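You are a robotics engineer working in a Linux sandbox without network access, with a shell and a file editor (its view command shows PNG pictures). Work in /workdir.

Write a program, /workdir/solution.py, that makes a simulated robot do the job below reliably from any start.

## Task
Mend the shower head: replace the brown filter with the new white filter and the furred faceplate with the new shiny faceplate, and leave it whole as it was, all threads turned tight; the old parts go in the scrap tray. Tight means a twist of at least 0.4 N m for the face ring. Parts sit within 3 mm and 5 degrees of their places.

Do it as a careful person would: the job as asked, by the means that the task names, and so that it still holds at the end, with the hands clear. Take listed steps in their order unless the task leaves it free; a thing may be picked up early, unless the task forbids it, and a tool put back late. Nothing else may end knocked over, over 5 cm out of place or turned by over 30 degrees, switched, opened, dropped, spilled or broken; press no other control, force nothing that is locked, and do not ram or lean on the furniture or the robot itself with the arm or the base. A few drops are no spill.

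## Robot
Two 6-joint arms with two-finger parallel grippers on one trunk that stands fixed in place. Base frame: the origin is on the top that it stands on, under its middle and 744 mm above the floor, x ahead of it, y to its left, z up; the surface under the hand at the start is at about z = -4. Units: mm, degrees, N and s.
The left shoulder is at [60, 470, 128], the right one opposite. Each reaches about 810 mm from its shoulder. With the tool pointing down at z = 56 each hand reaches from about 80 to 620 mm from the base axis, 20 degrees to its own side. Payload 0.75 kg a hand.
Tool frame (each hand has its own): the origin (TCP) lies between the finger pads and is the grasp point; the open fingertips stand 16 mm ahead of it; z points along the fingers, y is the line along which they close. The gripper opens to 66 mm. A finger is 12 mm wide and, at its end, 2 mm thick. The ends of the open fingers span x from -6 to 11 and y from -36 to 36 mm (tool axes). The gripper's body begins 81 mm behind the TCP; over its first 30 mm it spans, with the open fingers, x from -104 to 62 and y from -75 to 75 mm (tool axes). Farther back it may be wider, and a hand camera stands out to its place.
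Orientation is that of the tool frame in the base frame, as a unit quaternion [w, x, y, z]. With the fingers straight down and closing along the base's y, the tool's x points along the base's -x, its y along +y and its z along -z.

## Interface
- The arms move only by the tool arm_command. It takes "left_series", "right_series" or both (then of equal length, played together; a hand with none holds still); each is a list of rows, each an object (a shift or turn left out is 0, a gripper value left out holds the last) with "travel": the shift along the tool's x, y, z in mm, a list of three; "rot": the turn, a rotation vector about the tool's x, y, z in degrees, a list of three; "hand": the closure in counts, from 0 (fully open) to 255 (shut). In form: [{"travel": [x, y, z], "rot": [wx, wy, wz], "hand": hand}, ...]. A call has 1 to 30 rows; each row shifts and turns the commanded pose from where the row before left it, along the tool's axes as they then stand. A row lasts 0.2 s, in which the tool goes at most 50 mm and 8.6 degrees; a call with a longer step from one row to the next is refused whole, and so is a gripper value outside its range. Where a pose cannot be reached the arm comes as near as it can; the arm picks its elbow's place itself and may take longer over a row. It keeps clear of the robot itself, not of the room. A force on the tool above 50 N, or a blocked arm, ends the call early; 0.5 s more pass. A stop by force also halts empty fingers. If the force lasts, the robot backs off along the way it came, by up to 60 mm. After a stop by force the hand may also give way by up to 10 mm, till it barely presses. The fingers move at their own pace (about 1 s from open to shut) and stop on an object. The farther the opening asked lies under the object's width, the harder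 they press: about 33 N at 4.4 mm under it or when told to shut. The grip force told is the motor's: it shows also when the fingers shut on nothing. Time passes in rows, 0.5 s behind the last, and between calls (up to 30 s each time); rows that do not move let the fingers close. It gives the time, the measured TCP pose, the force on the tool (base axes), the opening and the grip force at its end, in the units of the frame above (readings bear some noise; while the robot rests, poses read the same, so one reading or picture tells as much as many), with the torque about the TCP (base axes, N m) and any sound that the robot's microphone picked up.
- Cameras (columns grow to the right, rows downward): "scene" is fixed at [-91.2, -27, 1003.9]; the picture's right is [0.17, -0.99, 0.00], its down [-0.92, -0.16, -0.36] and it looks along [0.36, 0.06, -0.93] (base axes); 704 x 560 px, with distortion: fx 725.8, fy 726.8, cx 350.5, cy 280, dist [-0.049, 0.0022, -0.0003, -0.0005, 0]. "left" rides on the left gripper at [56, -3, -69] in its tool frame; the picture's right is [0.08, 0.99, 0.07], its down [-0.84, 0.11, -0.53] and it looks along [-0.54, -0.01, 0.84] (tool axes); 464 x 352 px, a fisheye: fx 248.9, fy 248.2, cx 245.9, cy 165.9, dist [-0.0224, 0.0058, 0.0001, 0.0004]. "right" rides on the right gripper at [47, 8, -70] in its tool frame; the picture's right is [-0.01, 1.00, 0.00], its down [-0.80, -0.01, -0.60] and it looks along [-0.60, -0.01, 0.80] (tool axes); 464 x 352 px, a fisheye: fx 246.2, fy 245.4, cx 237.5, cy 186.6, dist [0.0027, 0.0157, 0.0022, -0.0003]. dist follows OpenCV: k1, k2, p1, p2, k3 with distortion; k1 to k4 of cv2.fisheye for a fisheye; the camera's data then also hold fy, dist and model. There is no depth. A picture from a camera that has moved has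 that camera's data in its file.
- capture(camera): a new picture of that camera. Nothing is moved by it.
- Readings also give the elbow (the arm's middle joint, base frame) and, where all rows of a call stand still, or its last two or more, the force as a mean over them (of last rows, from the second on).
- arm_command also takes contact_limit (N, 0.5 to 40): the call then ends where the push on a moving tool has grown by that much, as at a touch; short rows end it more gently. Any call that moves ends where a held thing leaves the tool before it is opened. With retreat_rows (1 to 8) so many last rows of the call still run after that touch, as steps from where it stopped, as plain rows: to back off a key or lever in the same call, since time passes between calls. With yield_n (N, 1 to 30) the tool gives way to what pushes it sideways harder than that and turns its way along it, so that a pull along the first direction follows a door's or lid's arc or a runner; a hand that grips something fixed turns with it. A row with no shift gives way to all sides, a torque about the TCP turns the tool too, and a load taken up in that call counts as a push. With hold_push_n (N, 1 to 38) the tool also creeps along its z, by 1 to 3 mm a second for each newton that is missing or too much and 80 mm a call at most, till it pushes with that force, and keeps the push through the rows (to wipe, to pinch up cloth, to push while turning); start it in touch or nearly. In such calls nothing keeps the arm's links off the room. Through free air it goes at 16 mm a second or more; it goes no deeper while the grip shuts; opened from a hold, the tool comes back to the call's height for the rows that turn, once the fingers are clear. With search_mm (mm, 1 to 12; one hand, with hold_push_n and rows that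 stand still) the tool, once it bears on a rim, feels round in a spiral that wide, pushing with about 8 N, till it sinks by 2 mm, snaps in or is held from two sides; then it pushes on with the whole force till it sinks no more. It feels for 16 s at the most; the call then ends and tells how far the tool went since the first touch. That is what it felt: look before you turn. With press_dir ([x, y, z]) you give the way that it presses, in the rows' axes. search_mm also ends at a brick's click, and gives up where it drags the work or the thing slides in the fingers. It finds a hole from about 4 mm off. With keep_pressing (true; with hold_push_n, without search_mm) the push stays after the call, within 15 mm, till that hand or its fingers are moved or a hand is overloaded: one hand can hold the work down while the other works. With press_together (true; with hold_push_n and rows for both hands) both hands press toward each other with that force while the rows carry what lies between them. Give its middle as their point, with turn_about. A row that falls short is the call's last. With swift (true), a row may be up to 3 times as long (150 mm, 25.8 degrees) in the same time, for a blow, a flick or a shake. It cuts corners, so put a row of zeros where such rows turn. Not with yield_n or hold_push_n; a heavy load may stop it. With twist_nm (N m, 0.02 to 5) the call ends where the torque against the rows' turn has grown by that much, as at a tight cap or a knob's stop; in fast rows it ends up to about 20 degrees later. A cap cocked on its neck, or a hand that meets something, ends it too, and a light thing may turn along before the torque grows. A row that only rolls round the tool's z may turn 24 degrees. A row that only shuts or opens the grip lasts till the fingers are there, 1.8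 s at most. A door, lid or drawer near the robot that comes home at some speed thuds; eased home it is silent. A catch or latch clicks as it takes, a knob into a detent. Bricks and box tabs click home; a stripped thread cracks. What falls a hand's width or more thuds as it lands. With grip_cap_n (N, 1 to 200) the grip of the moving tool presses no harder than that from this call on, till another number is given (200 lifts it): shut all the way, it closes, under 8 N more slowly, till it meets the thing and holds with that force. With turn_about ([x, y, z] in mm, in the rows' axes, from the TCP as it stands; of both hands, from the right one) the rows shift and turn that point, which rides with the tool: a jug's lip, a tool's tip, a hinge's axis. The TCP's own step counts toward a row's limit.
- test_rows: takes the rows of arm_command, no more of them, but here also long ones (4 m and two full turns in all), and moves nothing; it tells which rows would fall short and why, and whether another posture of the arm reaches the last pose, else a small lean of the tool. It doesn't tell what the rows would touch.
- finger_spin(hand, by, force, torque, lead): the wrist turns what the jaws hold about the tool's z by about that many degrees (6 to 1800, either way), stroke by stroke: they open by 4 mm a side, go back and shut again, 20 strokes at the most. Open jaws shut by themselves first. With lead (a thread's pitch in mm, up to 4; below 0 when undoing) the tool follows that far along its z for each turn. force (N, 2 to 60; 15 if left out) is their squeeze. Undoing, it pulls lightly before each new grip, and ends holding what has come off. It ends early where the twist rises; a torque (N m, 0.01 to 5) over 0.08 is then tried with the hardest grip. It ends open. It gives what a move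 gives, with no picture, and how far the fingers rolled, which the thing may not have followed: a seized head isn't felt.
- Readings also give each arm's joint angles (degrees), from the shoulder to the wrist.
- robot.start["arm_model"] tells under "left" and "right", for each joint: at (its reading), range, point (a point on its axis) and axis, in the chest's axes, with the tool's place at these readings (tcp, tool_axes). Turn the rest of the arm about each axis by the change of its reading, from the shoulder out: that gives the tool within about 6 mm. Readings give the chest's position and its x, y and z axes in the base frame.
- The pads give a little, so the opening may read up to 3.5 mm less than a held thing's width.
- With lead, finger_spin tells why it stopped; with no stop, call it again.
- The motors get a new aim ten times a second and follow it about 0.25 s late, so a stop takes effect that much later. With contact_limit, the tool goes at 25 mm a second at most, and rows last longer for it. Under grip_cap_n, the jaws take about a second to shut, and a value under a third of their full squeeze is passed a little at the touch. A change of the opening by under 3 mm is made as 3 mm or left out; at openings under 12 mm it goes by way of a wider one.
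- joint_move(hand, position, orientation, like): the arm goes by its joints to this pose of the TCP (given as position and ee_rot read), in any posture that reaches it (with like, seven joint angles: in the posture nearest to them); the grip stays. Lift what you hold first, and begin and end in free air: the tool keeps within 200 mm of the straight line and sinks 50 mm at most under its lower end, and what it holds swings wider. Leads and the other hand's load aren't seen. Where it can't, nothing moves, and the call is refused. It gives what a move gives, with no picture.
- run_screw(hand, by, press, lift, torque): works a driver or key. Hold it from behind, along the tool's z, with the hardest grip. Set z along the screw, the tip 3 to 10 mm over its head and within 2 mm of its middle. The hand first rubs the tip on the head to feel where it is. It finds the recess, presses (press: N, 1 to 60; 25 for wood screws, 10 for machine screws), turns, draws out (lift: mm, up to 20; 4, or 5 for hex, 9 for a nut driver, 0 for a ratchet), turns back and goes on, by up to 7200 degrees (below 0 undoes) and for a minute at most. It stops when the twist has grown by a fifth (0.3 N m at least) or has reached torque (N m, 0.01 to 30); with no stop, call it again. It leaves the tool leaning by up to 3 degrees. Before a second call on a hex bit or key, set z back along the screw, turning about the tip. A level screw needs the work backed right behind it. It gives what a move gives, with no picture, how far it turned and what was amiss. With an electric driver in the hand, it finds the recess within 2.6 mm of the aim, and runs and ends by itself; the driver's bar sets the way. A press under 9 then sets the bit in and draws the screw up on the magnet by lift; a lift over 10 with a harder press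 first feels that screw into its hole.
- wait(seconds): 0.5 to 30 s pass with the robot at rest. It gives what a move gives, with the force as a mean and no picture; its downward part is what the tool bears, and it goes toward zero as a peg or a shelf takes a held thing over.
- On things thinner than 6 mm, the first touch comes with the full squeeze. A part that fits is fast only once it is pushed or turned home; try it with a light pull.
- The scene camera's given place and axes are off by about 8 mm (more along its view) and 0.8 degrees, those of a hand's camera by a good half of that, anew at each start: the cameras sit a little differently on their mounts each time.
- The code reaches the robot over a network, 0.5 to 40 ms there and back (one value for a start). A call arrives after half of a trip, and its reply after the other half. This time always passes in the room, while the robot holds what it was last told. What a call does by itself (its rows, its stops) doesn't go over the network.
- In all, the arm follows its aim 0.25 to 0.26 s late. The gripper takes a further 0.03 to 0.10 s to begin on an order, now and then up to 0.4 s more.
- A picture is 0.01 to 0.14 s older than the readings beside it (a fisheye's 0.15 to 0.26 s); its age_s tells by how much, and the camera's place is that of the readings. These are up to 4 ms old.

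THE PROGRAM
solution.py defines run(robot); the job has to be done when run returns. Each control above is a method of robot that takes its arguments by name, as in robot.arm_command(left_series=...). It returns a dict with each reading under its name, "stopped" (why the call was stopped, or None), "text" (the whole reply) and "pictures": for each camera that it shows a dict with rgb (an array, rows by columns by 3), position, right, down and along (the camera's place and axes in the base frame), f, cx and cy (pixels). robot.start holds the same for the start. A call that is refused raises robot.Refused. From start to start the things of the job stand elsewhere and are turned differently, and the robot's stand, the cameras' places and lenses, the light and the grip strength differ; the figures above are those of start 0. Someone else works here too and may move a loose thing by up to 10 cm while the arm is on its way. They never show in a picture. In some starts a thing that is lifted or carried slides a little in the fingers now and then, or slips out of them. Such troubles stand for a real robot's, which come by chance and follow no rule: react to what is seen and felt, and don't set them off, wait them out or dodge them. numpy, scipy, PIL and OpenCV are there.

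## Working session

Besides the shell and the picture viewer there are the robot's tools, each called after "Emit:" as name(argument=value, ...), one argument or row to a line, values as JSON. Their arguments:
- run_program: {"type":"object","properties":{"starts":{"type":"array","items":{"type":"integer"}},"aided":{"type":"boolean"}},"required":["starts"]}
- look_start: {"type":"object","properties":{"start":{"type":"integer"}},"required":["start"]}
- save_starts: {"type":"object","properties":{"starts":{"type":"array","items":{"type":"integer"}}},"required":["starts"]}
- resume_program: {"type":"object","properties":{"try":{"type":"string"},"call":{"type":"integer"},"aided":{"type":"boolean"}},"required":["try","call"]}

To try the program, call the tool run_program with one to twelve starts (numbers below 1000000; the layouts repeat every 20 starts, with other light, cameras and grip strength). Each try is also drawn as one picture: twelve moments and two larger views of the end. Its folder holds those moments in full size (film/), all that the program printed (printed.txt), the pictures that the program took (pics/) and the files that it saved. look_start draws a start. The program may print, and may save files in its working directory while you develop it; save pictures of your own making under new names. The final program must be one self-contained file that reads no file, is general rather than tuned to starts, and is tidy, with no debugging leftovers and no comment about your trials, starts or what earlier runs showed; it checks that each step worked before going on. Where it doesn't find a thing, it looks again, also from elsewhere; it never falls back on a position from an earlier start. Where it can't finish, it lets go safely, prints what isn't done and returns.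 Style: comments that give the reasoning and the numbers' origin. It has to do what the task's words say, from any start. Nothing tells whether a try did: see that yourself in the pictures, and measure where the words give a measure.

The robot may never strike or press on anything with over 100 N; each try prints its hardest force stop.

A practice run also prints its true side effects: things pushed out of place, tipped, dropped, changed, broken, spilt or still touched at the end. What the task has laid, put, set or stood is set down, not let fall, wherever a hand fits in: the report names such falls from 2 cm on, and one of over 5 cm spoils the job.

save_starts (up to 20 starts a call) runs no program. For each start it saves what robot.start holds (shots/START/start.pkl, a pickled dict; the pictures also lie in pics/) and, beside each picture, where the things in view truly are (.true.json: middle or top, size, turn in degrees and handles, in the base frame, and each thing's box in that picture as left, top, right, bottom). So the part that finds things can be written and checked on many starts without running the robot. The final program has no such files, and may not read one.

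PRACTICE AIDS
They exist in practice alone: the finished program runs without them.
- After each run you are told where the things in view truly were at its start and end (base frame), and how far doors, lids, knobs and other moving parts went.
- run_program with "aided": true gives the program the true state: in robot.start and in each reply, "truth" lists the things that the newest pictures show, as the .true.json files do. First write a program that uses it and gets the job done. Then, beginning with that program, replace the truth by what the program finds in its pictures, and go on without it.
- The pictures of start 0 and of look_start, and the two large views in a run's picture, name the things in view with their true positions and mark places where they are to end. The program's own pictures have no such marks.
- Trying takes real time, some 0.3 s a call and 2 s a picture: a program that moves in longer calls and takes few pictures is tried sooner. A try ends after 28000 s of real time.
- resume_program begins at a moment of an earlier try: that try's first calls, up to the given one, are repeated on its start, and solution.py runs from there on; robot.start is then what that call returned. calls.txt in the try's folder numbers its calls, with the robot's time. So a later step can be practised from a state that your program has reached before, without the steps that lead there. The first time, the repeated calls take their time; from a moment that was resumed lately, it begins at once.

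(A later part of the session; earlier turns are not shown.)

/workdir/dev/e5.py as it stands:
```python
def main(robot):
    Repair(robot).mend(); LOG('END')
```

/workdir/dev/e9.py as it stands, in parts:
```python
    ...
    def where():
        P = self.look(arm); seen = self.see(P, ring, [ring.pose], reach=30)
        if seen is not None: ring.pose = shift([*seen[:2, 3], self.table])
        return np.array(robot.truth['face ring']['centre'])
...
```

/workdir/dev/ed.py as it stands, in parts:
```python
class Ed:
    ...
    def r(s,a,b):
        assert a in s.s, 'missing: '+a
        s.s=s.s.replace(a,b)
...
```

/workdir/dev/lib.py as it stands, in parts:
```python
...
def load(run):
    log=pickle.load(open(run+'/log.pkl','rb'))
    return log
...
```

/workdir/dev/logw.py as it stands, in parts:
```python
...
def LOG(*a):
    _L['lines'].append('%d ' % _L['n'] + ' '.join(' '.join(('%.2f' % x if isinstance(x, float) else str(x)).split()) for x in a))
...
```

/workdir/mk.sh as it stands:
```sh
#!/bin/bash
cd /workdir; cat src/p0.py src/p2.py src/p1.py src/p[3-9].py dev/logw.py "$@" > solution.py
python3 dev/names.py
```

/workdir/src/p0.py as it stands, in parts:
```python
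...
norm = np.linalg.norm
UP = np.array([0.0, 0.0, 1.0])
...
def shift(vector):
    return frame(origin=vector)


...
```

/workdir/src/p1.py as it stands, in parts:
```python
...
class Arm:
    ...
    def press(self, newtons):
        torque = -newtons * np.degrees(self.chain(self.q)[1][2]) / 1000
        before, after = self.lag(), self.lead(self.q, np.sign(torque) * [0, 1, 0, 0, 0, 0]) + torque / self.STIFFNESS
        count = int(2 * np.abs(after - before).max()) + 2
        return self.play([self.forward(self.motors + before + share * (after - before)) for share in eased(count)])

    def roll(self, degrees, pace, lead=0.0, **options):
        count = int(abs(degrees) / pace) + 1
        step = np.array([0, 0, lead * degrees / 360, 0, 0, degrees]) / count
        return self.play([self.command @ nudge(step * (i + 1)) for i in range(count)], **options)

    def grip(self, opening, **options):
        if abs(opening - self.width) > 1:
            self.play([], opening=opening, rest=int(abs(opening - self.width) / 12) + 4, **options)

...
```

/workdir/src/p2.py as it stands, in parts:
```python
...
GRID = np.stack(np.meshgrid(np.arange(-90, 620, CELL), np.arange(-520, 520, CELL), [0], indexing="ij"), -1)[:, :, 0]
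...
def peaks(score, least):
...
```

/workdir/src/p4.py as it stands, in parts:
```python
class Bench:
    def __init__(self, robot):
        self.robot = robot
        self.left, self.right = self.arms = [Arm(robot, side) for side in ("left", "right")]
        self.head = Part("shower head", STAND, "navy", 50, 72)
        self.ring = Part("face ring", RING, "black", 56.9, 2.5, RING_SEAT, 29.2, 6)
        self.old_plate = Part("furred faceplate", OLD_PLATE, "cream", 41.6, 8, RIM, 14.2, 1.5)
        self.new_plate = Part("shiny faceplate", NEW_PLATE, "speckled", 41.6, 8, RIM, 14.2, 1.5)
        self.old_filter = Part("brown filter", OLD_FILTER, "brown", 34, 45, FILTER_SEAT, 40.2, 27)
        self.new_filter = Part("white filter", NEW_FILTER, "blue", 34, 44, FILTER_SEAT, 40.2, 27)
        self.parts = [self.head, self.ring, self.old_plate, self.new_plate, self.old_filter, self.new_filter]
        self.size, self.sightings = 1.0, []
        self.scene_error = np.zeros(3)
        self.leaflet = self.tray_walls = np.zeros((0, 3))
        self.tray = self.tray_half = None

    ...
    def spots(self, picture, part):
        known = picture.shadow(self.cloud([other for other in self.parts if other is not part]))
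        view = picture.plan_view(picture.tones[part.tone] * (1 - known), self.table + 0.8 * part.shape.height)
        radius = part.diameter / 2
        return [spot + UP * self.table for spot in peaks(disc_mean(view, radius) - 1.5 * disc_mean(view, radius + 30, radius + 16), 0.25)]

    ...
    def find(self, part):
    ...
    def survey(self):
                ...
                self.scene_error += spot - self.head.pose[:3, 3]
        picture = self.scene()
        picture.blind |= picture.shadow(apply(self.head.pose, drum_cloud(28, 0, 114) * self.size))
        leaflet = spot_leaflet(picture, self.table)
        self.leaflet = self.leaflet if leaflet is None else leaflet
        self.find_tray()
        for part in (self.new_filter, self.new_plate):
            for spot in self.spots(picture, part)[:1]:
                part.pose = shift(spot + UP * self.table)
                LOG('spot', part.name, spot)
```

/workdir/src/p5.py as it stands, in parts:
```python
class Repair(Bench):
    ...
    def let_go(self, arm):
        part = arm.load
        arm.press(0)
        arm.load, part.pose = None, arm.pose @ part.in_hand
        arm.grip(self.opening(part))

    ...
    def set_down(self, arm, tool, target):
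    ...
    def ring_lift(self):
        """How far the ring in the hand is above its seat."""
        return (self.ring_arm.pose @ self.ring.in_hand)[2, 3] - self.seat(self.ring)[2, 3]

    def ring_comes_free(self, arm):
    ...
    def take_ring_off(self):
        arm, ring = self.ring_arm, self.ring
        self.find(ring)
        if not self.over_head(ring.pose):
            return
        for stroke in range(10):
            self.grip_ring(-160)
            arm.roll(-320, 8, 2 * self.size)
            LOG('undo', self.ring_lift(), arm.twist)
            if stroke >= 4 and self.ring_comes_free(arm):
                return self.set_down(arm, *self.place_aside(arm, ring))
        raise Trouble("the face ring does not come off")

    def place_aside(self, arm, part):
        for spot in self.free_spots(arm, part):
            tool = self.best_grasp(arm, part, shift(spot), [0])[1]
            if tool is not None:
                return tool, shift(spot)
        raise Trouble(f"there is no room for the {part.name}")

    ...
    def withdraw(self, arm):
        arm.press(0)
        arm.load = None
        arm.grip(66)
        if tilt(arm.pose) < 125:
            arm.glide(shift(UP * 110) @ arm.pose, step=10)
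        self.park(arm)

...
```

```bash
cd /workdir && cat src/p2.py; cat dev/logw.py dev/res.py dev/ed.py; cat lg.sh sm.sh
```

```text
def camera_pose(data):
    axes = np.transpose([data["right"], data["down"], data["along"]])
    return frame(Rotation.from_matrix(axes).as_matrix(), data["position"])


def sample(image, pixels, how=cv2.INTER_CUBIC):
    pixels = np.asarray(pixels, np.float32)
    return cv2.remap(image, pixels[..., 0], pixels[..., 1], how, borderMode=cv2.BORDER_REPLICATE)


class Picture:
    def __init__(self, data):
        self.pose = camera_pose(data)
        self.focal = np.array([data["f"], data.get("fy", data["f"])])
        self.centre = np.array([data["cx"], data["cy"]])
        self.dist = np.r_[data.get("dist", []), np.zeros(5)]
        self.fisheye = data.get("model") == "fisheye"
        rgb = np.asarray(data["rgb"], np.float32)
        self.rgb = rgb
        self.blind = np.ones(rgb.shape[:2], np.uint8)
        self.blind[3:-3, 3:-3] = 0
        some = rgb[:len(rgb) // 2 if self.fisheye else None].reshape(-1, 3)[::7]
        greyish = some[(some.min(1) > 50) & (some.max(1) < 225) & (np.ptp(some, axis=1) < 0.25 * some.max(1))]
        self.colour = rgb / (np.median(greyish, axis=0) if len(greyish) > 100 else np.float32(128))
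        red, green, blue = np.moveaxis(self.colour, 2, 0)
        self.light = self.colour.mean(2)
        bluish = (blue - red) / (blue + red + 0.2)
        reddish = (red - green) / (red + green + 0.2)
        self.tones = {
            "navy": ramp(bluish, 0, 0.2),
            "steel": ramp(bluish, 0.2, 0),
            "black": ramp(self.colour.max(2), 0.8, 0.4),
            "dark": ramp(self.colour.max(2), 1.0, 0.1),
            "cream": (ramp(red, 0.5, 1.3) + ramp(bluish, 0, -0.06)) / 2 * ramp(reddish, 0.16, 0.08),
            "blue": ramp(bluish, 0.15, 0.4) * ramp(blue, 0.4, 1.0),
            "red": ramp(reddish, 0.2, 0.35),
            "brown": ramp((green - blue) / (green + blue + 0.2), 0.11, 0.25) * ramp(reddish, 0.35, 0.25),
        }
        steep = ndimage.gaussian_gradient_magnitude(np.log(self.light + 0.2), 0.8)
        plain = ramp(np.abs(bluish), 0.2, 0.1) * ramp(np.abs(reddish), 0.2, 0.1)
        self.tones["speckled"] = ramp(ndimage.maximum_filter(steep, 3), 0.025, 0.06) * plain * ramp(
            ndimage.median_filter(self.light, 5), 0.45, 0.7)

    def pixels(self, points):
        """Pixels of points given in the camera's frame (OpenCV's two lens models)."""
        x, y, z = np.moveaxis(np.asarray(points, float), -1, 0)
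        k = self.dist
        if self.fisheye:
            radius = np.hypot(x, y) + 1e-9
            angle = np.arctan2(radius, z)
            a2 = np.minimum(angle, 1.5) ** 2
            gain = angle * (1 + a2 * (k[0] + a2 * (k[1] + a2 * (k[2] + a2 * k[3])))) / radius
            u, v = x * gain, y * gain
        else:
            x, y = x / np.maximum(z, 1e-3), y / np.maximum(z, 1e-3)
            r2 = np.minimum(x * x + y * y, 2)
            gain = 1 + r2 * (k[0] + r2 * (k[1] + r2 * k[4]))
            u = x * gain + 2 * k[2] * x * y + k[3] * (r2 + 2 * x * x)
            v = y * gain + k[2] * (r2 + 2 * y * y) + 2 * k[3] * x * y
        return np.stack([u, v], -1) * self.focal + self.centre

    def project(self, points):
        return self.pixels(apply(inv(self.pose), points))

    def shows(self, pixels):
        column, row = np.moveaxis(np.clip(pixels, 0, np.array(self.blind.shape[::-1]) - 1).round().astype(int), -1, 0)
        return self.blind[row, column] == 0

    def plan_view(self, image, z):
        pixels = self.project(GRID + UP * z)
        return sample(image, pixels, cv2.INTER_LINEAR) * self.shows(pixels)

    def shadow(self, cloud):
        """Mask of what a cloud of points, some 10 mm apart, covers."""
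        mask = np.zeros(self.blind.shape, np.uint8)
        points = apply(inv(self.pose), cloud)
        points = points[points[:, 2] > 20]
        for (column, row), distance in zip(self.pixels(points), norm(points, axis=1)):
            cv2.circle(mask, (int(column), int(row)), int(9 * self.focal[0] / distance) + 1, 1, -1)
        return mask

    def mask_fingers(self, tool, width):
        for side in (-1, 1):
            corners = (FINGER_SHADOW + [0, width / 2, 0]) * [1, side, 1]
            border = np.vstack([np.linspace(a, b, 12) for a, b in zip(corners, np.roll(corners, -1, 0))])
            polygon = self.pixels(apply(tool, border)).round().astype(np.int32)
            cv2.fillPoly(self.blind, [polygon], 1)
            cv2.polylines(self.blind, [polygon], True, 1, 7)

    def dark_spots(self, near, within, radius):
        depth = ndimage.gaussian_laplace(self.light, max(radius, 0.8)) * max(radius, 0.8) ** 2
        peaks = (depth == ndimage.maximum_filter(depth, 3)) & (depth > 0.06) & (self.blind == 0)
        row, column = np.nonzero(peaks)
        spots = np.c_[column, row].astype(float)
        for axis, (down, right) in enumerate(((0, 1), (1, 0))):
            before, at, after = (depth[row + i * down, column + i * right] for i in (-1, 0, 1))
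            spots[:, axis] += 0.5 * (before - after) / (before - 2 * at + after - 1e-9)
        return spots[norm(spots - near, axis=1) < within]

    def edges(self, pixels, normals, tones, reach):
        offsets = np.arange(-reach - 2, reach + 2.1, 0.5)
        lines = pixels[:, None] + normals[:, None] * offsets[:, None]

        def slope(image, chosen, blur):
            return 2 * ndimage.gaussian_filter1d(sample(image, lines[chosen]), blur, axis=1, order=1, mode="nearest")

        score = norm(slope(self.colour, slice(None), 1.4), axis=2)
        for tone in set(tones) & set(self.tones):
            chosen = tones == tone
            score[chosen] = np.sqrt(score[chosen] * np.maximum(-slope(self.tones[tone], chosen, 3), 0))
        peak = (score == ndimage.maximum_filter1d(score, 3, axis=1)) & (np.abs(offsets) <= reach)
        rows = np.arange(len(pixels))
        best = np.clip((score * peak * np.exp(-0.35 * (offsets / reach) ** 2)).argmax(1), 1, len(offsets) - 2)
        before, at, after = (score[rows, best + i] for i in (-1, 0, 1))
        offset = offsets[best] + 0.5 * np.clip(0.5 * (before - after) / (before - 2 * at + after - 1e-9), -1, 1)
        return pixels + normals * offset[:, None], peak[rows, best] & (at > 0.03)


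def ramp(value, zero, one):
    return np.clip((value - zero) / (one - zero), 0, 1)


FINGER_EDGES = np.array([[[12.85, 13.9, -12], [7.3, 1.68, 16]],
                         [[7.3, 0.09, 16], [-2.55, 0.03, 16]],
                         [[-2.55, 0.03, 16], [-15.43, 3.6, -20]]])
FINGER_SHADOW = np.array([[22, 75, -40], [17, 25, -27], [14.5, 17.5, -20], [7.3, 1.7, 16], [7.3, 0, 16], [-2.6, 0, 16],
                          [-37, 9.5, -80], [-37, 75, -80]])


def circle(radius, z, count, centre=(0, 0)):
    """Points of a level circle and its tangents."""
    angle = np.arange(count) * 2 * np.pi / count
    cos, sin, zero = np.cos(angle), np.sin(angle), np.zeros(count)
    return np.c_[centre[0] + radius * cos, centre[1] + radius * sin, zero + z], np.c_[-sin, cos, zero]


class Drum(NamedTuple):
    radius: float
    low: float
    high: float
    tone: str = ""
    centre: tuple = (0, 0)

    def raised(self, height):
        return self._replace(low=self.low + height, high=self.high + height)

    def outline(self, eye):
        points, tangents = circle(self.radius, 0, int(2 * self.radius) + 2, self.centre)
        toward = eye[:2] - self.centre
        near = (points[:, :2] - self.centre) @ toward > self.radius ** 2
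        top, bottom = near != (eye[2] > self.high), near == (eye[2] > self.low)
        tangents *= np.where(near, 1, -1)[:, None]
        points = np.vstack([points[top] + UP * self.high, points[bottom] + UP * self.low])
        tangents = np.vstack([-tangents[top], tangents[bottom]])
        if norm(toward) > 1.1 * self.radius:
            for side in (-1, 1):
                angle = np.radians(bearing(toward)) + side * np.arccos(self.radius / norm(toward))
                x, y = self.centre + self.radius * np.array([np.cos(angle), np.sin(angle)])
                flank = np.array([[x, y, z] for z in np.arange(self.low + 2, self.high - 2, 3.5)]).reshape(-1, 3)
                points, tangents = np.vstack([points, flank]), np.vstack([tangents, 0 * flank + side * UP])
        return points, tangents

    def hides(self, points, eye, margin):
        ray, start = eye - points, points[:, :2] - self.centre
        ends = (np.array([[self.low], [self.high]]) - points[:, 2]) / (ray[:, 2] + 1e-9)
        enter, leave = np.maximum(ends.min(0), 0), np.minimum(ends.max(0), 1)
        nearest = np.clip(-(start * ray[:, :2]).sum(1) / ((ray[:, :2] ** 2).sum(1) + 1e-9), enter, leave)
        return (leave > enter + 1e-4) & (norm(start + nearest[:, None] * ray[:, :2], axis=1) < self.radius + margin)


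class Bore(NamedTuple):
    low_radius: float
    low: float
    high_radius: float
    high: float
    tone: str

    def outline(self, eye):
        ends, found = [(self.low_radius, self.low), (self.high_radius, self.high)], []
        for (radius, z), (other_radius, other_z) in (ends, ends[::-1]):
            points, tangents = circle(radius, z, int(2 * radius) + 2)
            crossing = points + (eye - points) * (other_z - z) / (eye[2] - z + 1e-9)
            through = norm(crossing[:, :2], axis=1) < other_radius
            shown = through | ((eye[2] - z) * (z - other_z) > 0)
            found.append((points[shown], (tangents * np.where(through, -1, 1)[:, None])[shown]))
        return [np.vstack(column) for column in zip(*found)]

    def hides(self, points, eye, margin):
        return np.zeros(len(points), bool)


class Slab(NamedTuple):
    half_x: float
    half_y: float
    high: float
    tone: str

    def outline(self, eye):
        points, tangents = [], []
        for out in np.array([[1, 0], [0, 1], [-1, 0], [0, -1]]):
            along = np.array([-out[1], out[0]])
            z = 0 if eye[:2] @ out > np.abs(out) @ self[:2] else self.high
            points += [[*((out + along * share) * self[:2]), z] for share in np.linspace(-0.92, 0.92, 20)]
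            tangents += [[*along, 0]] * 20
        return np.array(points), np.array(tangents)

    def hides(self, points, eye, margin):
        return np.zeros(len(points), bool)


class Shape:
    def __init__(self, *pieces, enough=0.5):
        self.pieces, self.enough = pieces, enough
        self.height = max(piece.high for piece in pieces)

    def under(self, other, height):
        return Shape(*self.pieces, *(piece.raised(height) for piece in other.pieces if isinstance(piece, Drum)))

    def hides(self, points, eye):
        return np.any([piece.hides(points, eye, 1.5) for piece in self.pieces], axis=0)

    def outline(self, eye):
        found = []
        for piece in self.pieces:
            if piece.tone:
                points, tangents = piece.outline(eye)
                hidden = np.zeros(len(points), bool)
                for other in self.pieces:
                    if other is not piece and not isinstance(piece, Bore):
                        hidden |= other.hides(points, eye, 1.0 if isinstance(piece, Slab) else -0.1)
                    if other.tone == piece.tone and isinstance(piece, Drum) and other.high == piece.low:
                        hidden |= other.hides(points, 2 * points - eye, -0.1)
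                found.append((points[~hidden], tangents[~hidden], np.full((~hidden).sum(), piece.tone)))
        return [np.concatenate(column) for column in zip(*found)]

    def match(self, picture, placed, reach, covered):
        points, tangents, tones = self.outline(apply(inv(placed), picture.pose[:3, 3]))
        pixels = picture.project(apply(placed, points))
        along = unit(picture.project(apply(placed, points + 0.1 * tangents)) - pixels)
        keep = picture.shows(pixels) & ~covered(apply(placed, points))
        if not keep.any():
            return points[:0], pixels[:0], pixels[:0], 0
        normals = along[keep] @ [[0, 1], [-1, 0]]
        targets, found = picture.edges(pixels[keep], normals, tones[keep], reach)
        return points[keep][found], normals[found], targets[found], keep.sum()


class Fingers(Shape):
    height = 0

    def __init__(self, width):
        self.width = width

    def outline(self, eye):
        points, tangents = [], []
        for side in (-1, 1):
            for (a, b), count in zip((FINGER_EDGES + [0, self.width / 2, 0]) * [1, side, 1], (16, 8, 16)):
                points += [a + share * (b - a) for share in np.linspace(0.12, 0.88, count)]
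                tangents += [side * unit(b - a)] * count
        return np.array(points), np.array(tangents), np.full(len(points), "black")


class Perforated(Shape):
    HOLES = np.vstack([circle(4.95 * ring, 20, max(1, 6 * ring))[0] for ring in range(4)])

    def match(self, picture, placed, reach, covered):
        holes = self.HOLES
        pixels = picture.project(apply(placed, holes))
        spacing = norm(pixels[1:7] - pixels[0], axis=1).mean()
        spots = picture.dark_spots(pixels[0], 3.5 * spacing + reach, spacing / 7)
        if len(spots) < 10:
            return holes[:0], pixels[:0], pixels[:0], 0
        tree, best = cKDTree(spots), -1
        slides = np.vstack([[0, 0], spots[norm(spots - pixels[0], axis=1) < 1.5 * reach] - pixels[0]])
        for turn in range(0, 60, 2):
            turned = self.HOLES @ rot(UP * turn).T
            tried = picture.project(apply(placed, turned)) + slides[:, None]
            scores = np.exp(-(4 * tree.query(tried)[0] / spacing) ** 2).sum(1)
            if scores.max() > best:
                best, holes, pixels = scores.max(), turned, tried[scores.argmax()]
        shown = picture.shows(pixels) & ~covered(apply(placed, holes))
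        distance, nearest = tree.query(pixels)
        found = shown & (distance < 0.4 * spacing)
        return (np.repeat(holes[found], 2, 0), np.tile(np.eye(2), (found.sum(), 1)),
                np.repeat(spots[nearest[found]], 2, 0), 2 * shown.sum())


class Sighting(NamedTuple):
    pose: np.ndarray
    share: float
    count: int

    @property
    def score(self):
        """Points that fit, less half of those that do not."""
        return self.count * (1.5 - 0.5 / max(self.share, 0.1))


def fit(picture, shape, guess, size, spread, reach=8, cover=(), axes=np.eye(3)):
    pivot, scale = frame(axes, apply(guess, UP * shape.height * size)), np.diag([size, size, size, 1])
    eye = picture.pose[:3, 3]

    def posed(x):
        return pivot @ nudge(x) @ inv(pivot) @ guess

    def covered(points):
        hidden = np.zeros(len(points), bool)
        for other, pose in cover:
            hidden |= other.hides(apply(inv(pose @ scale), points), apply(inv(pose @ scale), eye))
        return hidden

    def misses(x):
        return ((picture.project(apply(posed(x) @ scale, points)) - targets) * normals).sum(1)

    x, prior = np.zeros(6), np.diag(np.asarray(spread, float) ** -2)
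    reaches = [r for r in (30, 20, 13, 8, 5, 3) if r <= reach] + [2, 2]
    for reach in reaches:
        points, normals, targets, expected = shape.match(picture, posed(x) @ scale, reach, covered)
        if len(points) < 8:
            return Sighting(guess, 0.0, 0)
        for softness in (reach / 2, reach / 3, reach / 4, reach / 4):
            miss = misses(x)
            jacobian = np.transpose([(misses(x + 0.01 * e) - miss) / 0.01 for e in np.eye(6)])
            weighted = jacobian.T / (1 + (miss / softness) ** 2) / (reach / 2) ** 2
            x = x - np.linalg.solve(weighted @ jacobian + prior, weighted @ miss + prior @ x)
    count = int((np.abs(misses(x)) < 1).sum())
    DRAW(picture, apply(posed(x) @ scale, points), targets, count / expected, posed(x), size)
    return Sighting(posed(x), count / expected, count)


STAND = Shape(Slab(39.9, 59.8, 8, "navy"),
              *(Drum(4.58, 8, 11.5, "steel", (x, y)) for x in (-28, 28) for y in (-47.8, 47.8)),
              Drum(27, 8, 26), Drum(25, 50, 93.65))
RING = Shape(Drum(28.45, 0, 16, "dark"), Bore(25.2, 3, 21.4, 16, "dark"), enough=0.4)
OLD_PLATE = Shape(Drum(24.5, 0, 2.5, "cream"), Drum(20.7, 2.5, 20, "cream"))
NEW_PLATE = Perforated(Drum(24.6, 0, 2.5), Drum(20.8, 2.5, 20), enough=0.87)
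NEW_FILTER = Shape(Drum(16.55, 0, 3, "blue"), Drum(16.2, 3, 42.3), Drum(16.55, 42.3, 54.3, "blue"))
OLD_FILTER = Shape(Drum(16.55, 0, 54.3, "brown"))
RIM, RING_SEAT, FILTER_SEAT = 93.65, 84.55, 53.5
OLD_HEAD = STAND.under(RING, RING_SEAT).under(Shape(Drum(20.8, 6.9, 20, "cream")), RIM)


CELL = 2.5
GRID = np.stack(np.meshgrid(np.arange(-90, 620, CELL), np.arange(-520, 520, CELL), [0], indexing="ij"), -1)[:, :, 0]


def disc_mean(view, outer, inner=-1):
    distance = CELL * norm(np.mgrid[-24:25, -24:25], axis=0)
    kernel = ((distance <= outer) & (distance > inner)).astype(np.float32)
    return np.maximum(cv2.filter2D(view.astype(np.float32), -1, kernel / kernel.sum(), borderType=cv2.BORDER_CONSTANT), 0)


def peaks(score, least):
    found = []
    while score.max() > least and len(found) < 4:
        found.append(GRID[np.unravel_index(score.argmax(), score.shape)])
        DBG(score.max())
        score = score * (norm(GRID - found[-1], axis=2) > 50)
    return found


def largest_patch(mask):
    labels, count = ndimage.label(ndimage.binary_opening(mask, iterations=2))
    return labels == 1 + np.bincount(labels.ravel(), minlength=2)[1:].argmax()


def spot_heads(picture, table):
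    cream, black, navy = (picture.plan_view(picture.tones[tone], table + z) for tone, z in (("cream", 113), ("black", 98), ("navy", 8)))
    score = disc_mean(cream, 16) * disc_mean(black, 29, 22) * disc_mean(navy, 60, 30) * (norm(GRID, axis=2) > 90)
    return [spot + UP * table for spot in peaks(score, 0.04)]


def red_cells(picture, table):
    return np.all([picture.plan_view(picture.tones["red"], table + z) > 0.5 for z in (6, 28)], axis=0)


def spot_tray(picture, table):
    cells = GRID[largest_patch(red_cells(picture, table))]
    if len(cells) < 1000:
        return None
    centre, (length, width), yaw = cv2.minAreaRect(cells[:, :2].astype(np.float32))
    return frame(rot(UP * (yaw + 90 * (width > length))), [*centre, table]), np.sort([length, width])[::-1] / 2


def spot_leaflet(picture, table):
    red, green, blue = (picture.plan_view(picture.colour[..., i], table) for i in range(3))
    printed = (disc_mean(picture.plan_view(picture.tones["speckled"], table), 55) > 0.13) & (GRID[..., 0] > 280)
    white = np.percentile((red * printed)[GRID[..., 0] > 350], 98)
    paper = printed & (np.minimum(red, 1.08 * green) > max(0.85 * white, 1.15)) & (blue < 1.03 * red)
    paper = ndimage.binary_closing(ndimage.binary_opening(paper), iterations=3)
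    labels = ndimage.label(paper)[0]
    cells = GRID[paper & (np.bincount(labels.ravel())[labels] > 450)]
    if len(cells) < 1000:
        return None
    hull = cv2.convexHull(cells[:, :2].astype(np.float32))[:, 0]
    foot = np.vstack([np.linspace(a, b, int(norm(b - a) / 10) + 2) for a, b in zip(hull, np.roll(hull, -1, 0))
                      if a[1] - b[1] > 0.5 * norm(b - a)])
    return np.vstack([np.c_[foot, 0 * foot[:, 0]] + [0.72 * z, 0, table + z] for z in range(0, 300, 10)])

import pickle, os, traceback
np.set_printoptions(precision=2, suppress=True, linewidth=220)
_L = dict(lines=[], n=0, pics=[], robot=None)
def LOG(*a):
    _L['lines'].append('%d ' % _L['n'] + ' '.join(' '.join(('%.2f' % x if isinstance(x, float) else str(x)).split()) for x in a))
def DBG(v): _L.setdefault('dbg', []).append(v)
def DRAW(picture, points, targets, share, pose=None, size=1):
    _L['fit'] = (picture.pose.copy(), cv2.imencode('.png', picture.blind)[1], pose, size, share)
    _L['last'] = (picture, picture.project(points), targets, share)
def KEEP(tag=''):
    if 'last' not in _L: return
    picture, uv, targets, share = _L.pop('last'); z = 2; _L['pics'].append((_L['n'], tag, *_L['fit']))
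    im = cv2.resize(picture.rgb[..., ::-1].astype(np.uint8), None, fx=z, fy=z, interpolation=cv2.INTER_CUBIC)
    cs, _ = cv2.findContours(cv2.resize(picture.blind, None, fx=z, fy=z), cv2.RETR_LIST, cv2.CHAIN_APPROX_SIMPLE); cv2.drawContours(im, cs, -1, (0, 160, 160), 1)
    for b in targets: cv2.circle(im, tuple(int(v) for v in (b + .5) * z), 1, (0, 0, 255), -1)
    for a in uv: cv2.circle(im, tuple(int(v) for v in (a + .5) * z), 1, (0, 255, 0), -1)
    cv2.putText(im, '%s %.2f' % (tag, share), (5, 690), 0, 1, (0, 255, 255), 2)
    cv2.imwrite('fit_%04d_%s.jpg' % (_L['n'], tag.replace(' ', '_')), im, [1, 88])
class Logged:
    def __init__(s, robot):
        s._r, s.start, s.Refused, s.log = robot, robot.start, robot.Refused, [('start', {}, robot.start)]
        s.truth = {t['name']: t for t in robot.start.get('truth') or []}; _L['robot'] = s
    def __getattr__(s, name):
        def f(**kw):
            r = getattr(s._r, name)(**kw); _L['n'] += 1
            keep = dict(r)
            keep['pictures'] = {c: dict(p, rgb=cv2.imencode('.png', np.asarray(p['rgb']))[1]) for c, p in (r.get('pictures') or {}).items()}
            s.log.append((name, kw, keep))
            if name == 'capture': s.truth.update({t['name']: t for t in r.get('truth') or []})
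            extra = {k: v for k, v in r.items() if v and not k.startswith(('left_', 'right_', 'chest', 'left joints', 'right joints')) and k not in ('text', 'clock', 'truth', 'pictures', 'taken')}
            if extra: LOG('  !', name, r.get('clock'), extra)
            return r
        return f
    def save(s):
        pickle.dump(_L['pics'], open('fits.pkl', 'wb')); pickle.dump(s.log, open('log.pkl', 'wb')); open('log.txt', 'w').write('\n'.join(_L['lines']) + '\n')
def TRUE(*names):
    r = _L['robot']
    if not r.truth: return
    r.capture(camera='scene')
    LOG('  truth', [(n, t['centre'], t['yaw'], t['tilt']) for n, t in r.truth.items() if any(m in n for m in names) and 'centre' in t])
def run(robot):
    robot = Logged(robot)
    try: main(robot)
    except BaseException:
        LOG(traceback.format_exc()); print("CRASH", traceback.format_exc().split("\n")[-2])
    finally: robot.save()
import base64, zlib
def CHECKPOINT(B, name):
    def plain(o, skip): return {k: v for k, v in vars(o).items() if k not in skip}
    st = dict(arms=[dict(plain(a, ('robot', 'reply', 'load')), load=a.load and B.parts.index(a.load)) for a in B.arms],
              parts=[dict(pose=p.pose, in_hand=p.in_hand) for p in B.parts], step=name,
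              bench={k: getattr(B, k) for k in ('size', 'scene_error', 'leaflet', 'tray_walls', 'tray', 'tray_half')})
    open('state_%d.b64' % _L['n'], 'wb').write(base64.b64encode(zlib.compress(pickle.dumps(st)))); LOG('STEP', name)
def STEPS(steps):
    return steps[[n for n, _ in steps].index(_L['step']):] if 'step' in _L else steps
def restore(robot):
    st = pickle.loads(zlib.decompress(base64.b64decode(STATE)))
    class Fake: start = pickle.loads(zlib.decompress(base64.b64decode(START)))
    B = Repair(Fake); B.robot = robot; vars(B).update(st['bench']); _L['step'] = st['step']
    for p, d in zip(B.parts, st['parts']): vars(p).update(d)
    r = robot.wait(seconds=0.5)
    for a, d in zip(B.arms, st['arms']): vars(a).update(d); a.robot = robot; a.load = a.load and B.parts[a.load]; a.read(r)
    return B
# res.py run n main.py : build solution with embedded state
import sys,pickle,base64,zlib,os
run,n,main=sys.argv[1:4]
st=pickle.load(open(f'/workdir/runs/{run}/log.pkl','rb'))[0][2]
if 'arm_model' not in st: st=pickle.load(open('/workdir/shots/0/start.pkl','rb'))
st=dict(st,pictures={c:{k:v for k,v in p.items() if k!='rgb'} for c,p in st['pictures'].items()})
open('/tmp/state.py','w').write('STATE=%r\nSTART=%r\n'%(open(f'/workdir/runs/{run}/state_{n}.b64').read(),base64.b64encode(zlib.compress(pickle.dumps(st)))))
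os.system('/workdir/mk.sh /tmp/state.py '+main)
class Ed:
    def __init__(s,f): s.f='/workdir/'+f; s.s=open(s.f).read()
    def __enter__(s): return s
    def __exit__(s,t,*a):
        if t is None: open(s.f,'w').write(s.s)
    def r(s,a,b):
        assert a in s.s, 'missing: '+a
        s.s=s.s.replace(a,b)
    def b(s,a,b,new):
        i=s.s.index(a); j=s.s.index(b,i+1) if b else len(s.s); s.s=s.s[:i]+new+s.s[j:]
#!/bin/bash
D=${2:-$(ls -d /workdir/runs/* | tail -1)}
awk -v n=$1 '$1>=n' $D/log.txt | sed -E "s/see [0-9.]+ [0-9]+ \[[^]]*\] tool in head//; s/[(),']//g; s/\.0\b//g; s/furred faceplate/P/; s/shower head body/B/; s/face ring/R/; s/\b0\./\./g" | cut -c1-220
#!/bin/bash
for d in /workdir/runs/$1_*; do echo "== ${d##*/}"; /workdir/lg.sh 0 $d | grep -E "${2:-TROUBLE|slid|hooked|orbit|tight |Traceback|settle}" | grep -v STEP | cut -c1-150; done
```

View /workdir/start0/pics/000_scene.png

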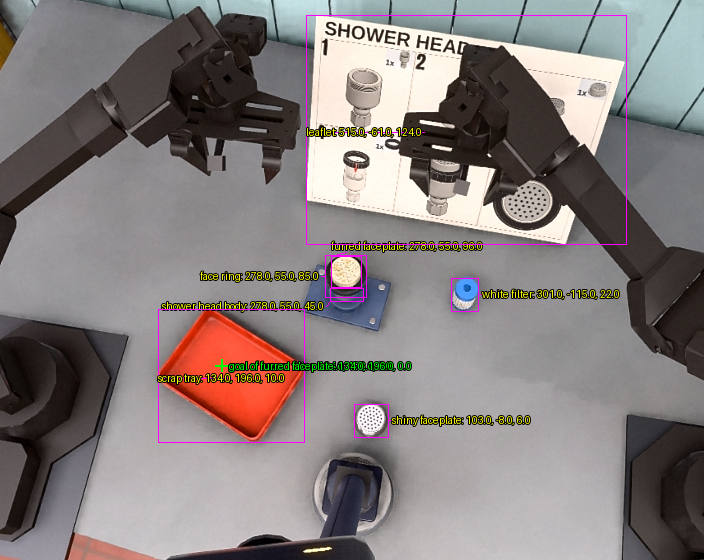

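```bash
cd /workdir && ls runs | tail -22 && ./sm.sh 030 'undo|trial|screw |tight |hooked|TROUBLE' | cut -c1-170 | head -150
```

```text
024_start1
025_start1
026_start8
027_start1
028_start8
029_start5
030_start10
030_start12
030_start13
030_start14
030_start15
030_start16
030_start17
030_start18
030_start19
031_start19
032_start18
033_start18
034_start17
035_start17
036_start17
037_start17
== 030_start10
71 undo 1.80 -.12
84 undo 4.57 -.12
102 undo 5.34 -.15
113 undo 7.54 -.05
129 TROUBLE the R has left the fingers
136 TROUBLE the R has left the fingers
143 TROUBLE the R has left the fingers
150 TROUBLE the R has left the fingers
157 TROUBLE the R has left the fingers
164 TROUBLE the R has left the fingers
== 030_start12
73 undo 1.28 -.11
84 undo 2.49 -.14
95 undo 4.25 -.11
106 undo 5.38 -.08
116 undo 5.04 -.08
118 trial [-.03 -.21 8.45] .73 [-.34 -.46 -.12]
328 hooked [ .07 .85 -8.13] [ .42 .87 -.19]
344 screw 3.00 .15
358 screw .84 .12
377 screw -.30 .10
412 tight .13 [. .02 .15 .17 .36 .41 .48 .51 .59 .6 .66 .75]
== 030_start13
70 undo 1.90 -.15
83 undo 3.08 -.09
101 undo 5.10 -.13
113 undo 6.92 -.16
130 undo 8.65 -.06
132 trial [-.57 -1.66 8.4 ] .76 [ .03 .51 -.61]
351 hooked [-.3 -.31 -8.35] [-.01 -1.95 -.59]
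366 screw 4.94 .14
379 screw 2.61 .16
392 screw .82 .11
407 screw -.71 .14
442 tight .14 [ . -.03 -.03 -.01 .3 .46 .49 .52 .66 .64 .81]
== 030_start14
77 undo 1.63 -.14
88 undo 3.24 -.11
99 undo 4.64 -.08
112 undo 4.81 -.07
123 undo 5.09 -.04
125 trial [-.45 -.02 8.72] .78 [-.4 .79 .06]
338 hooked [ .11 .62 -9.1 ] [ .16 -1.81 -1.05]
353 screw 2.39 .13
366 screw .76 .10
430 tight .13 [ . -.04 -.04 -.02 .05 .01 .03 -.05 -.01 -.04 -.03 .02 .21 .31 .37 .43 .5 .59 .61 .62 .6 .65 .52 .5 .34 .6 .67 .71 .84]
== 030_start15
72 undo 1.79 -.14
90 undo 3.35 -.13
106 undo 4.68 -.11
118 undo 5.93 -.15
131 undo 6.62 -.12
133 trial [.16 .27 8.91] .73 [-.98 -1.42 .19]
344 hooked [ .14 -1.29 -10.09] [-1.09 .59 -.53]
356 screw 4.42 .14
371 screw 2.99 .12
386 screw 1.30 .13
425 tight .13 [. .01 .31 .41 .44 .52 .56 .62 .69 .75]
== 030_start16
73 undo 1.75 -.14
84 undo 2.33 -.13
95 undo 3.72 -.12
112 undo 5.90 -.13
124 undo 7.57 -.10
126 trial [ .28 -.22 7.15] .73 [-.22 -.54 -.52]
334 hooked [ .77 -.45 -7.91] [-.22 -.2 -.5 ]
349 screw 5.23 .14
364 screw 3.58 .17
377 screw 1.89 .14
391 screw .50 .05
424 tight .14 [ . -.04 .18 .61 .89]
== 030_start17
78 undo 1.49 -.15
91 undo 2.92 -.09
108 undo 4.91 -.09
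119 undo 4.89 -.08
133 undo 5.22 -.13
135 trial [-.56 .12 6.55] .72 [-.97 2.89 -.37]
160 TROUBLE the fingers missed the P
245 TROUBLE the P is nowhere to be seen
263 TROUBLE the P is not where it was
277 TROUBLE the P is not where it was
358 TROUBLE the P is nowhere to be seen
== 030_start18
71 undo 1.72 -.19
87 undo 2.46 -.11
98 undo 4.30 -.09
110 undo 5.51 -.11
126 undo 5.79 -.12
128 trial [-.23 -.42 8.04] .78 [-.49 -.74 -.51]
343 hooked [ .35 .21 -7.25] [ 1.37 .89 -.52]
356 TROUBLE the fingers missed the R
398 TROUBLE the R is not where it was
440 TROUBLE the R is not where it was
482 TROUBLE the R is not where it was
553 hooked [ .42 -1.13 -7.28] [ 1.24 .75 -.42]
570 screw 9.25 .13
585 screw 9.01 .16
601 screw 8.41 .13
614 screw 9.20 .16
628 screw 8.50 .14
642 screw 9.19 .22
656 screw 9.44 .16
671 screw 9.97 .15
685 screw 9.16 .11
701 screw 9.64 .08
716 screw 8.87 .06
731 screw 9.39 .25
736 TROUBLE the R is not on its seat
== 030_start19
71 undo 1.70 -.14
85 undo 3.05 -.18
97 undo 4.72 -.11
112 undo 8.13 -.10
123 TROUBLE the R has left the fingers
129 TROUBLE the R has left the fingers
135 TROUBLE the R has left the fingers
141 TROUBLE the R has left the fingers
147 TROUBLE the R has left the fingers
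153 TROUBLE the R has left the fingers
```

```bash
cd /workdir && ls -t dev | head -12; for f in $(ls -t dev/*.py | head -4); do echo "## $f"; cat $f; done
```

```text
e9.py
e8.py
e7.py
fp2.py
bore.py
res.py
logw.py
names.py
e5.py
fp.py
fits.py
show.py
## dev/e9.py
def main(robot):
    self = restore(robot); arm, ring = self.ring_arm, self.ring; s = arm.side
    def go(hand, n=4, **k): return arm.read(robot.arm_command(**{s + '_series': [{'hand': hand}] + [{'travel': [0, 0, 0]}] * n}, **k))
    go(255, grip_cap_n=3); go(36); go(0); arm.regain_command()
    ring.pose = shift([*arm.pose[:2, 3], self.table]); out = {0: [], 1: [], 2: [], 3: []}
    def where():
        P = self.look(arm); seen = self.see(P, ring, [ring.pose], reach=30)
        if seen is not None: ring.pose = shift([*seen[:2, 3], self.table])
        return np.array(robot.truth['face ring']['centre'])
    a = where()
    for i in range(96):
        v = i % 4; ring.tips = (2.5, 6, 9.5, 0.5)[v]
        tool = self.grasp(arm, ring, ring.pose, 0, i * 1.1)
        arm.glide(tool); arm.settle(tool, 0.8, 0.7, tries=5)
        arm.shut(); w = arm.width; z0 = arm.pose[2, 3]
        if v == 0: arm.press(6)
        go(0); dz = arm.pose[2, 3] - z0; b = where(); d = tool[:3, :3].T @ (b - a); a = b
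        out[v].append('%.1f' % w + ('(%d,%d)!' % tuple(d[:2].round()) if norm(d) > 3 else '') + ('/%.0f' % dz) * (v == 0))
        if norm(d) > 3:
            arm.glide(shift(UP * 12) @ tool); robot.capture(camera=s); c = robot.truth['face ring']['centre']; out[v][-1] += 'UP' * int(c[2] > b[2] + 5)
            arm.glide(tool); a = where()
    for v in out: LOG('V', v, *out[v])
## dev/e8.py
def main(robot):
    self = restore(robot); arm, ring = self.ring_arm, self.ring
    for stroke in range(6):
        self.grip_ring(-160); TRUE('ring', 'body'); t0 = arm.pose
        for part in range(4 if stroke > 1 else 1):
            ok = arm.roll(-80 if stroke > 1 else -320, 8, 2 * self.size, **(dict(twist_nm=0.4) if stroke else {}))
            LOG('undo', stroke, ok, self.ring_lift(), arm.twist, apart(arm.pose, t0)[:3], arm.force); TRUE('ring', 'body')
            if not ok:
                LOG(self.ring_comes_free(arm)); TRUE('ring', 'body'); return
## dev/e7.py
def main(robot):
    trials(restore(robot))
def trials(self):
    arm, ring = self.ring_arm, self.ring
    self.find(ring)
    target = shift(apply(self.head.pose, UP * 92 * self.size))
    self.fetch(ring, target, arms=[arm], leans=[0]); level = self.grasp(arm, ring, target, 0, 0)
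    self.travel(arm, level)
    for k in range(16):
        aside = rot(UP * 137.5 * (k // 2))[:, 0] * 1.2 * (k > 5)
        for h in (32, 17, 17):
            P = self.see_load(arm)
            holes = fit(P, NEW_PLATE, self.new_plate.pose, self.size, (2, 2, 3, 0.5, 0.5, 0.1), 8)
            if holes.share > 0.87: target = shift(apply(holes.pose, UP * 20 * self.size) - UP * 11.6 * self.size)
            tool = self.aim(arm, level, shift(aside) @ target); arm.glide(shift(UP * (h - 9)) @ tool, step=4)
        o = []; lip = shift(target[:3, 3] + UP * 11.6 * self.size)
        def rel():
            P = arm.look(); holes = fit(P, NEW_PLATE, self.new_plate.pose, self.size, (2, 2, 3, 0.5, 0.5, 0.1), 8)
            return (apply(arm.pose @ ring.in_hand, UP * 11.6 * self.size) - apply(holes.pose, UP * 20 * self.size)).round(1)
        out = tool[:3, 0] * (1 if k % 2 else -1)
        def cocked(a): return lip @ frame(rot(np.cross(UP, out) * a)) @ inv(lip) @ tool
        for z, x, a in ((7, 3, 11), (1.3, 3, 11), (1.3, -5, 11), (-3, -5, 0), (-5, -2, 0)):
            arm.glide(shift(UP * z + out * x) @ cocked(a), step=1.5, free=x > 0)
            if z < 7 and x > 0: arm.settle(shift(UP * z + out * x) @ cocked(a), 1.0, 0.6)
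            o.append(rel())
        LOG('TRIAL', k % 2, *o[1:], 'IN' * int(o[-1][2] < -2))
        arm.glide(shift(UP * 21) @ tool, step=3, free=False)
    TRUE('shiny', 'body')
## dev/fp2.py
exec(open('/workdir/dev/fits.py').read())
SH={'face ring':RING,'furred faceplate':OLD_PLATE,'shiny faceplate':NEW_PLATE,'brown filter':OLD_FILTER,'white filter':NEW_FILTER}
import shutil
for tag in sys.argv[2:]:
  S=SH[tag]; rows=[]
  for run,n,P,pose,size,share,head,where in fits(sorted(glob.glob(sys.argv[1])),tag):
    if where!='hand' or ('021' in run and n in (21,203)) or ('020' in run and n>61): continue
    y=P.pose[:3,0]; z=-pose[:3,2]; y=unit(y-z*(y@z)); ax=np.transpose([np.cross(y,z),y,z]); T=frame(ax,apply(pose,UP*(8 if S.height<30 else 48)))
    out=[]
    for turn in (0,15,-15,30,-30):
        for slide in (0,5):
            s=fit(P,S,T@nudge([0,0,slide,0,turn,0])@inv(T)@pose,size,(3,1.5,3,1.5,4,.1),13,[(OLD_PLATE,shift(head+UP*RIM*size))]*(tag=='face ring'),axes=ax); out.append(s)
    t=out[0]; bad=[s for s in out if norm(apart(s.pose,t.pose))>4]
    b=max(bad,key=lambda s:s.score) if bad else Sighting(pose,0,0)
    rows.append((b.score/max(t.score,1),run[5:],n,round(t.share,2),t.count,apart(t.pose,pose),round(b.share,2),b.count,apart(b.pose,t.pose)))
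  print(tag,len(rows),np.sort([r[3] for r in rows])[:6])
  for r in sorted(rows,key=lambda r:-r[0])[:5]: print('  %.2f'%r[0],*r[1:])
```

```bash
cd /workdir && python3 - <<'E'
import json,glob
import numpy as np
for s in sorted(glob.glob('shots/*'),key=lambda p:int(p.split('/')[1])):
    fs=glob.glob(s+'/pics/*scene*.true.json')
    t=json.load(open(fs[0]))
    t=t if isinstance(t,list) else t.get('things',t)
    print(s.split('/')[1], ' | '.join('%s %s t%s'%(x['name'][:7],np.round(x.get('centre',x.get('top',[0,0,0]))).astype(int).tolist(),x.get('tilt')) for x in t if x['name'] in('white filter','shiny faceplate','shower head body','scrap tray','leaflet')))
E
```

```text
0 white f [301, -115, 22] t0 | shiny f [103, -8, 6] t0 | leaflet [515, -61, 124] t0 | shower  [278, 55, 45] t0 | scrap t [134, 196, 10] t0
1 white f [258, -183, 16] t0 | shiny f [276, -79, 0] t0 | leaflet [435, -48, 123] t0 | shower  [183, -72, 38] t0 | scrap t [216, 146, 6] t0
2 white f [226, -263, 18] t0 | shiny f [170, -346, 2] t0 | shower  [223, -14, 41] t0 | leaflet [428, -43, 124] t0 | scrap t [75, 242, 6] t0
3 white f [233, -111, 28] t0 | shiny f [208, -194, 10] t0 | shower  [322, 56, 52] t0 | scrap t [213, 215, 14] t0 | leaflet [514, -49, 130] t0
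4 white f [326, -212, 17] t0 | shiny f [241, 31, 1] t0 | shower  [348, 50, 40] t0 | scrap t [228, 256, 6] t0 | leaflet [583, 70, 134] t0
5 white f [258, -190, 25] t0 | shiny f [118, -45, 7] t0 | leaflet [472, 68, 137] t0 | shower  [217, -36, 49] t0 | scrap t [190, 259, 11] t0
6 white f [187, -263, 19] t0 | shiny f [190, 55, 2] t0 | leaflet [476, -71, 128] t0 | shower  [310, 56, 41] t0 | scrap t [270, 304, 6] t0
7 white f [170, -283, 22] t0 | shiny f [125, -9, 6] t0 | leaflet [425, -73, 134] t0 | shower  [222, -30, 45] t0 | scrap t [139, 192, 11] t0
8 white f [96, 6, 22] t0 | shiny f [108, -262, 5] t0 | leaflet [496, -155, 120] t0 | shower  [241, -11, 46] t0 | scrap t [269, 243, 8] t0
9 white f [300, -112, 28] t0 | shiny f [334, -219, 10] t0 | shower  [292, 12, 53] t0 | leaflet [502, 122, 128] t0 | scrap t [184, 282, 14] t0
10 white f [127, -233, 23] t0 | shiny f [247, -295, 4] t0 | shower  [290, -58, 48] t0 | leaflet [547, -30, 126] t0 | scrap t [264, 241, 8] t0
11 white f [251, -251, 24] t0 | shiny f [263, -40, 7] t0 | shower  [263, 88, 48] t0 | leaflet [503, 33, 140] t0 | scrap t [245, 333, 10] t0
12 white f [277, -127, 16] t0 | shiny f [238, -248, 0] t0 | shower  [275, -17, 39] t0 | leaflet [503, -134, 122] t0 | scrap t [212, 156, 4] t0
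13 white f [177, -134, 22] t0 | shiny f [72, -279, 5] t0 | leaflet [470, 53, 121] t0 | shower  [179, 3, 45] t0 | scrap t [77, 185, 10] t0
14 white f [235, -75, 17] t0 | shiny f [138, -203, 1] t0 | leaflet [425, -16, 115] t0 | shower  [231, 33, 39] t0 | scrap t [154, 280, 6] t0
15 white f [329, -243, 24] t0 | shiny f [343, -151, 6] t0 | shower  [323, -27, 48] t0 | scrap t [162, 143, 11] t0 | leaflet [541, -31, 128] t0
16 white f [299, -221, 21] t0 | shiny f [155, -79, 3] t0 | shower  [302, -25, 46] t0 | leaflet [548, 8, 132] t0 | scrap t [179, 240, 7] t0
17 white f [219, -38, 21] t0 | shiny f [221, -259, 5] t0 | shower  [298, 6, 44] t0 | scrap t [147, 144, 9] t0 | leaflet [513, 190, 139] t0
18 white f [193, -168, 20] t0 | shiny f [59, -245, 4] t0 | shower  [208, -48, 42] t0 | leaflet [490, 44, 133] t0
19 white f [263, -98, 22] t0 | shiny f [198, -131, 5] t0 | shower  [333, 4, 45] t0 | scrap t [273, 177, 8] t0 | leaflet [634, -5, 131] t0
```

```bash
cd /workdir && cat > /tmp/ed1.py <<'E'
import sys; sys.path.insert(0,'/workdir/dev')
from ed import Ed
with Ed('src/p4.py') as e:
    e.r('"black", 56.9, 2.5,', '"black", 56.9, 7,')
    e.r('''        return [spot + UP * self.table for spot in peaks(disc_mean(view, radius) - 1.5 * disc_mean(view, radius + 30, radius + 16), 0.25)]''',
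        '''        score = disc_mean(view, radius) - 1.5 * disc_mean(view, radius + 30, radius + 16)
        return [spot + UP * self.table for spot in peaks(score * WORKTOP, 0.25)]''')
    e.r("part.pose = shift(spot + UP * self.table)", "part.pose = shift(spot)")
with Ed('src/p2.py') as e:
    e.r('''[:, :, 0]


def disc_mean''', '''[:, :, 0]
WORKTOP = ((np.abs(GRID[..., 0] - 230) < 260) & (np.abs(GRID[..., 1]) < np.where(GRID[..., 0] < 175, 362, 460))
           & (norm(GRID, axis=2) > 65))


def disc_mean''')
with Ed('src/p5.py') as e:
    e.r('''            arm.roll(-320, 8, 2 * self.size)
            LOG('undo', self.ring_lift(), arm.twist)
            if stroke >= 4 and self.ring_comes_free(arm):
                return self.set_down(arm, *self.place_aside(arm, ring))
''', '''            jammed = not arm.roll(-320, 8, 2 * self.size, twist_nm=0.4 if stroke else 5)
            LOG('undo', jammed, self.ring_lift(), arm.twist)
            if jammed:
                arm.roll(20, 4)
            if (jammed or stroke >= 2) and self.ring_comes_free(arm):
                self.set_down(arm, *self.place_aside(arm, ring))
                return self.find(ring)
''')
    e.r('''        arm.press(0)
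        arm.load = None
        arm.grip(66)''', '''        arm.load = None
        arm.press(0)
        arm.grip(66)''')
E
python3 /tmp/ed1.py && ./mk.sh dev/e5.py
```

```text
undefined STATE restore
undefined START Fake
```

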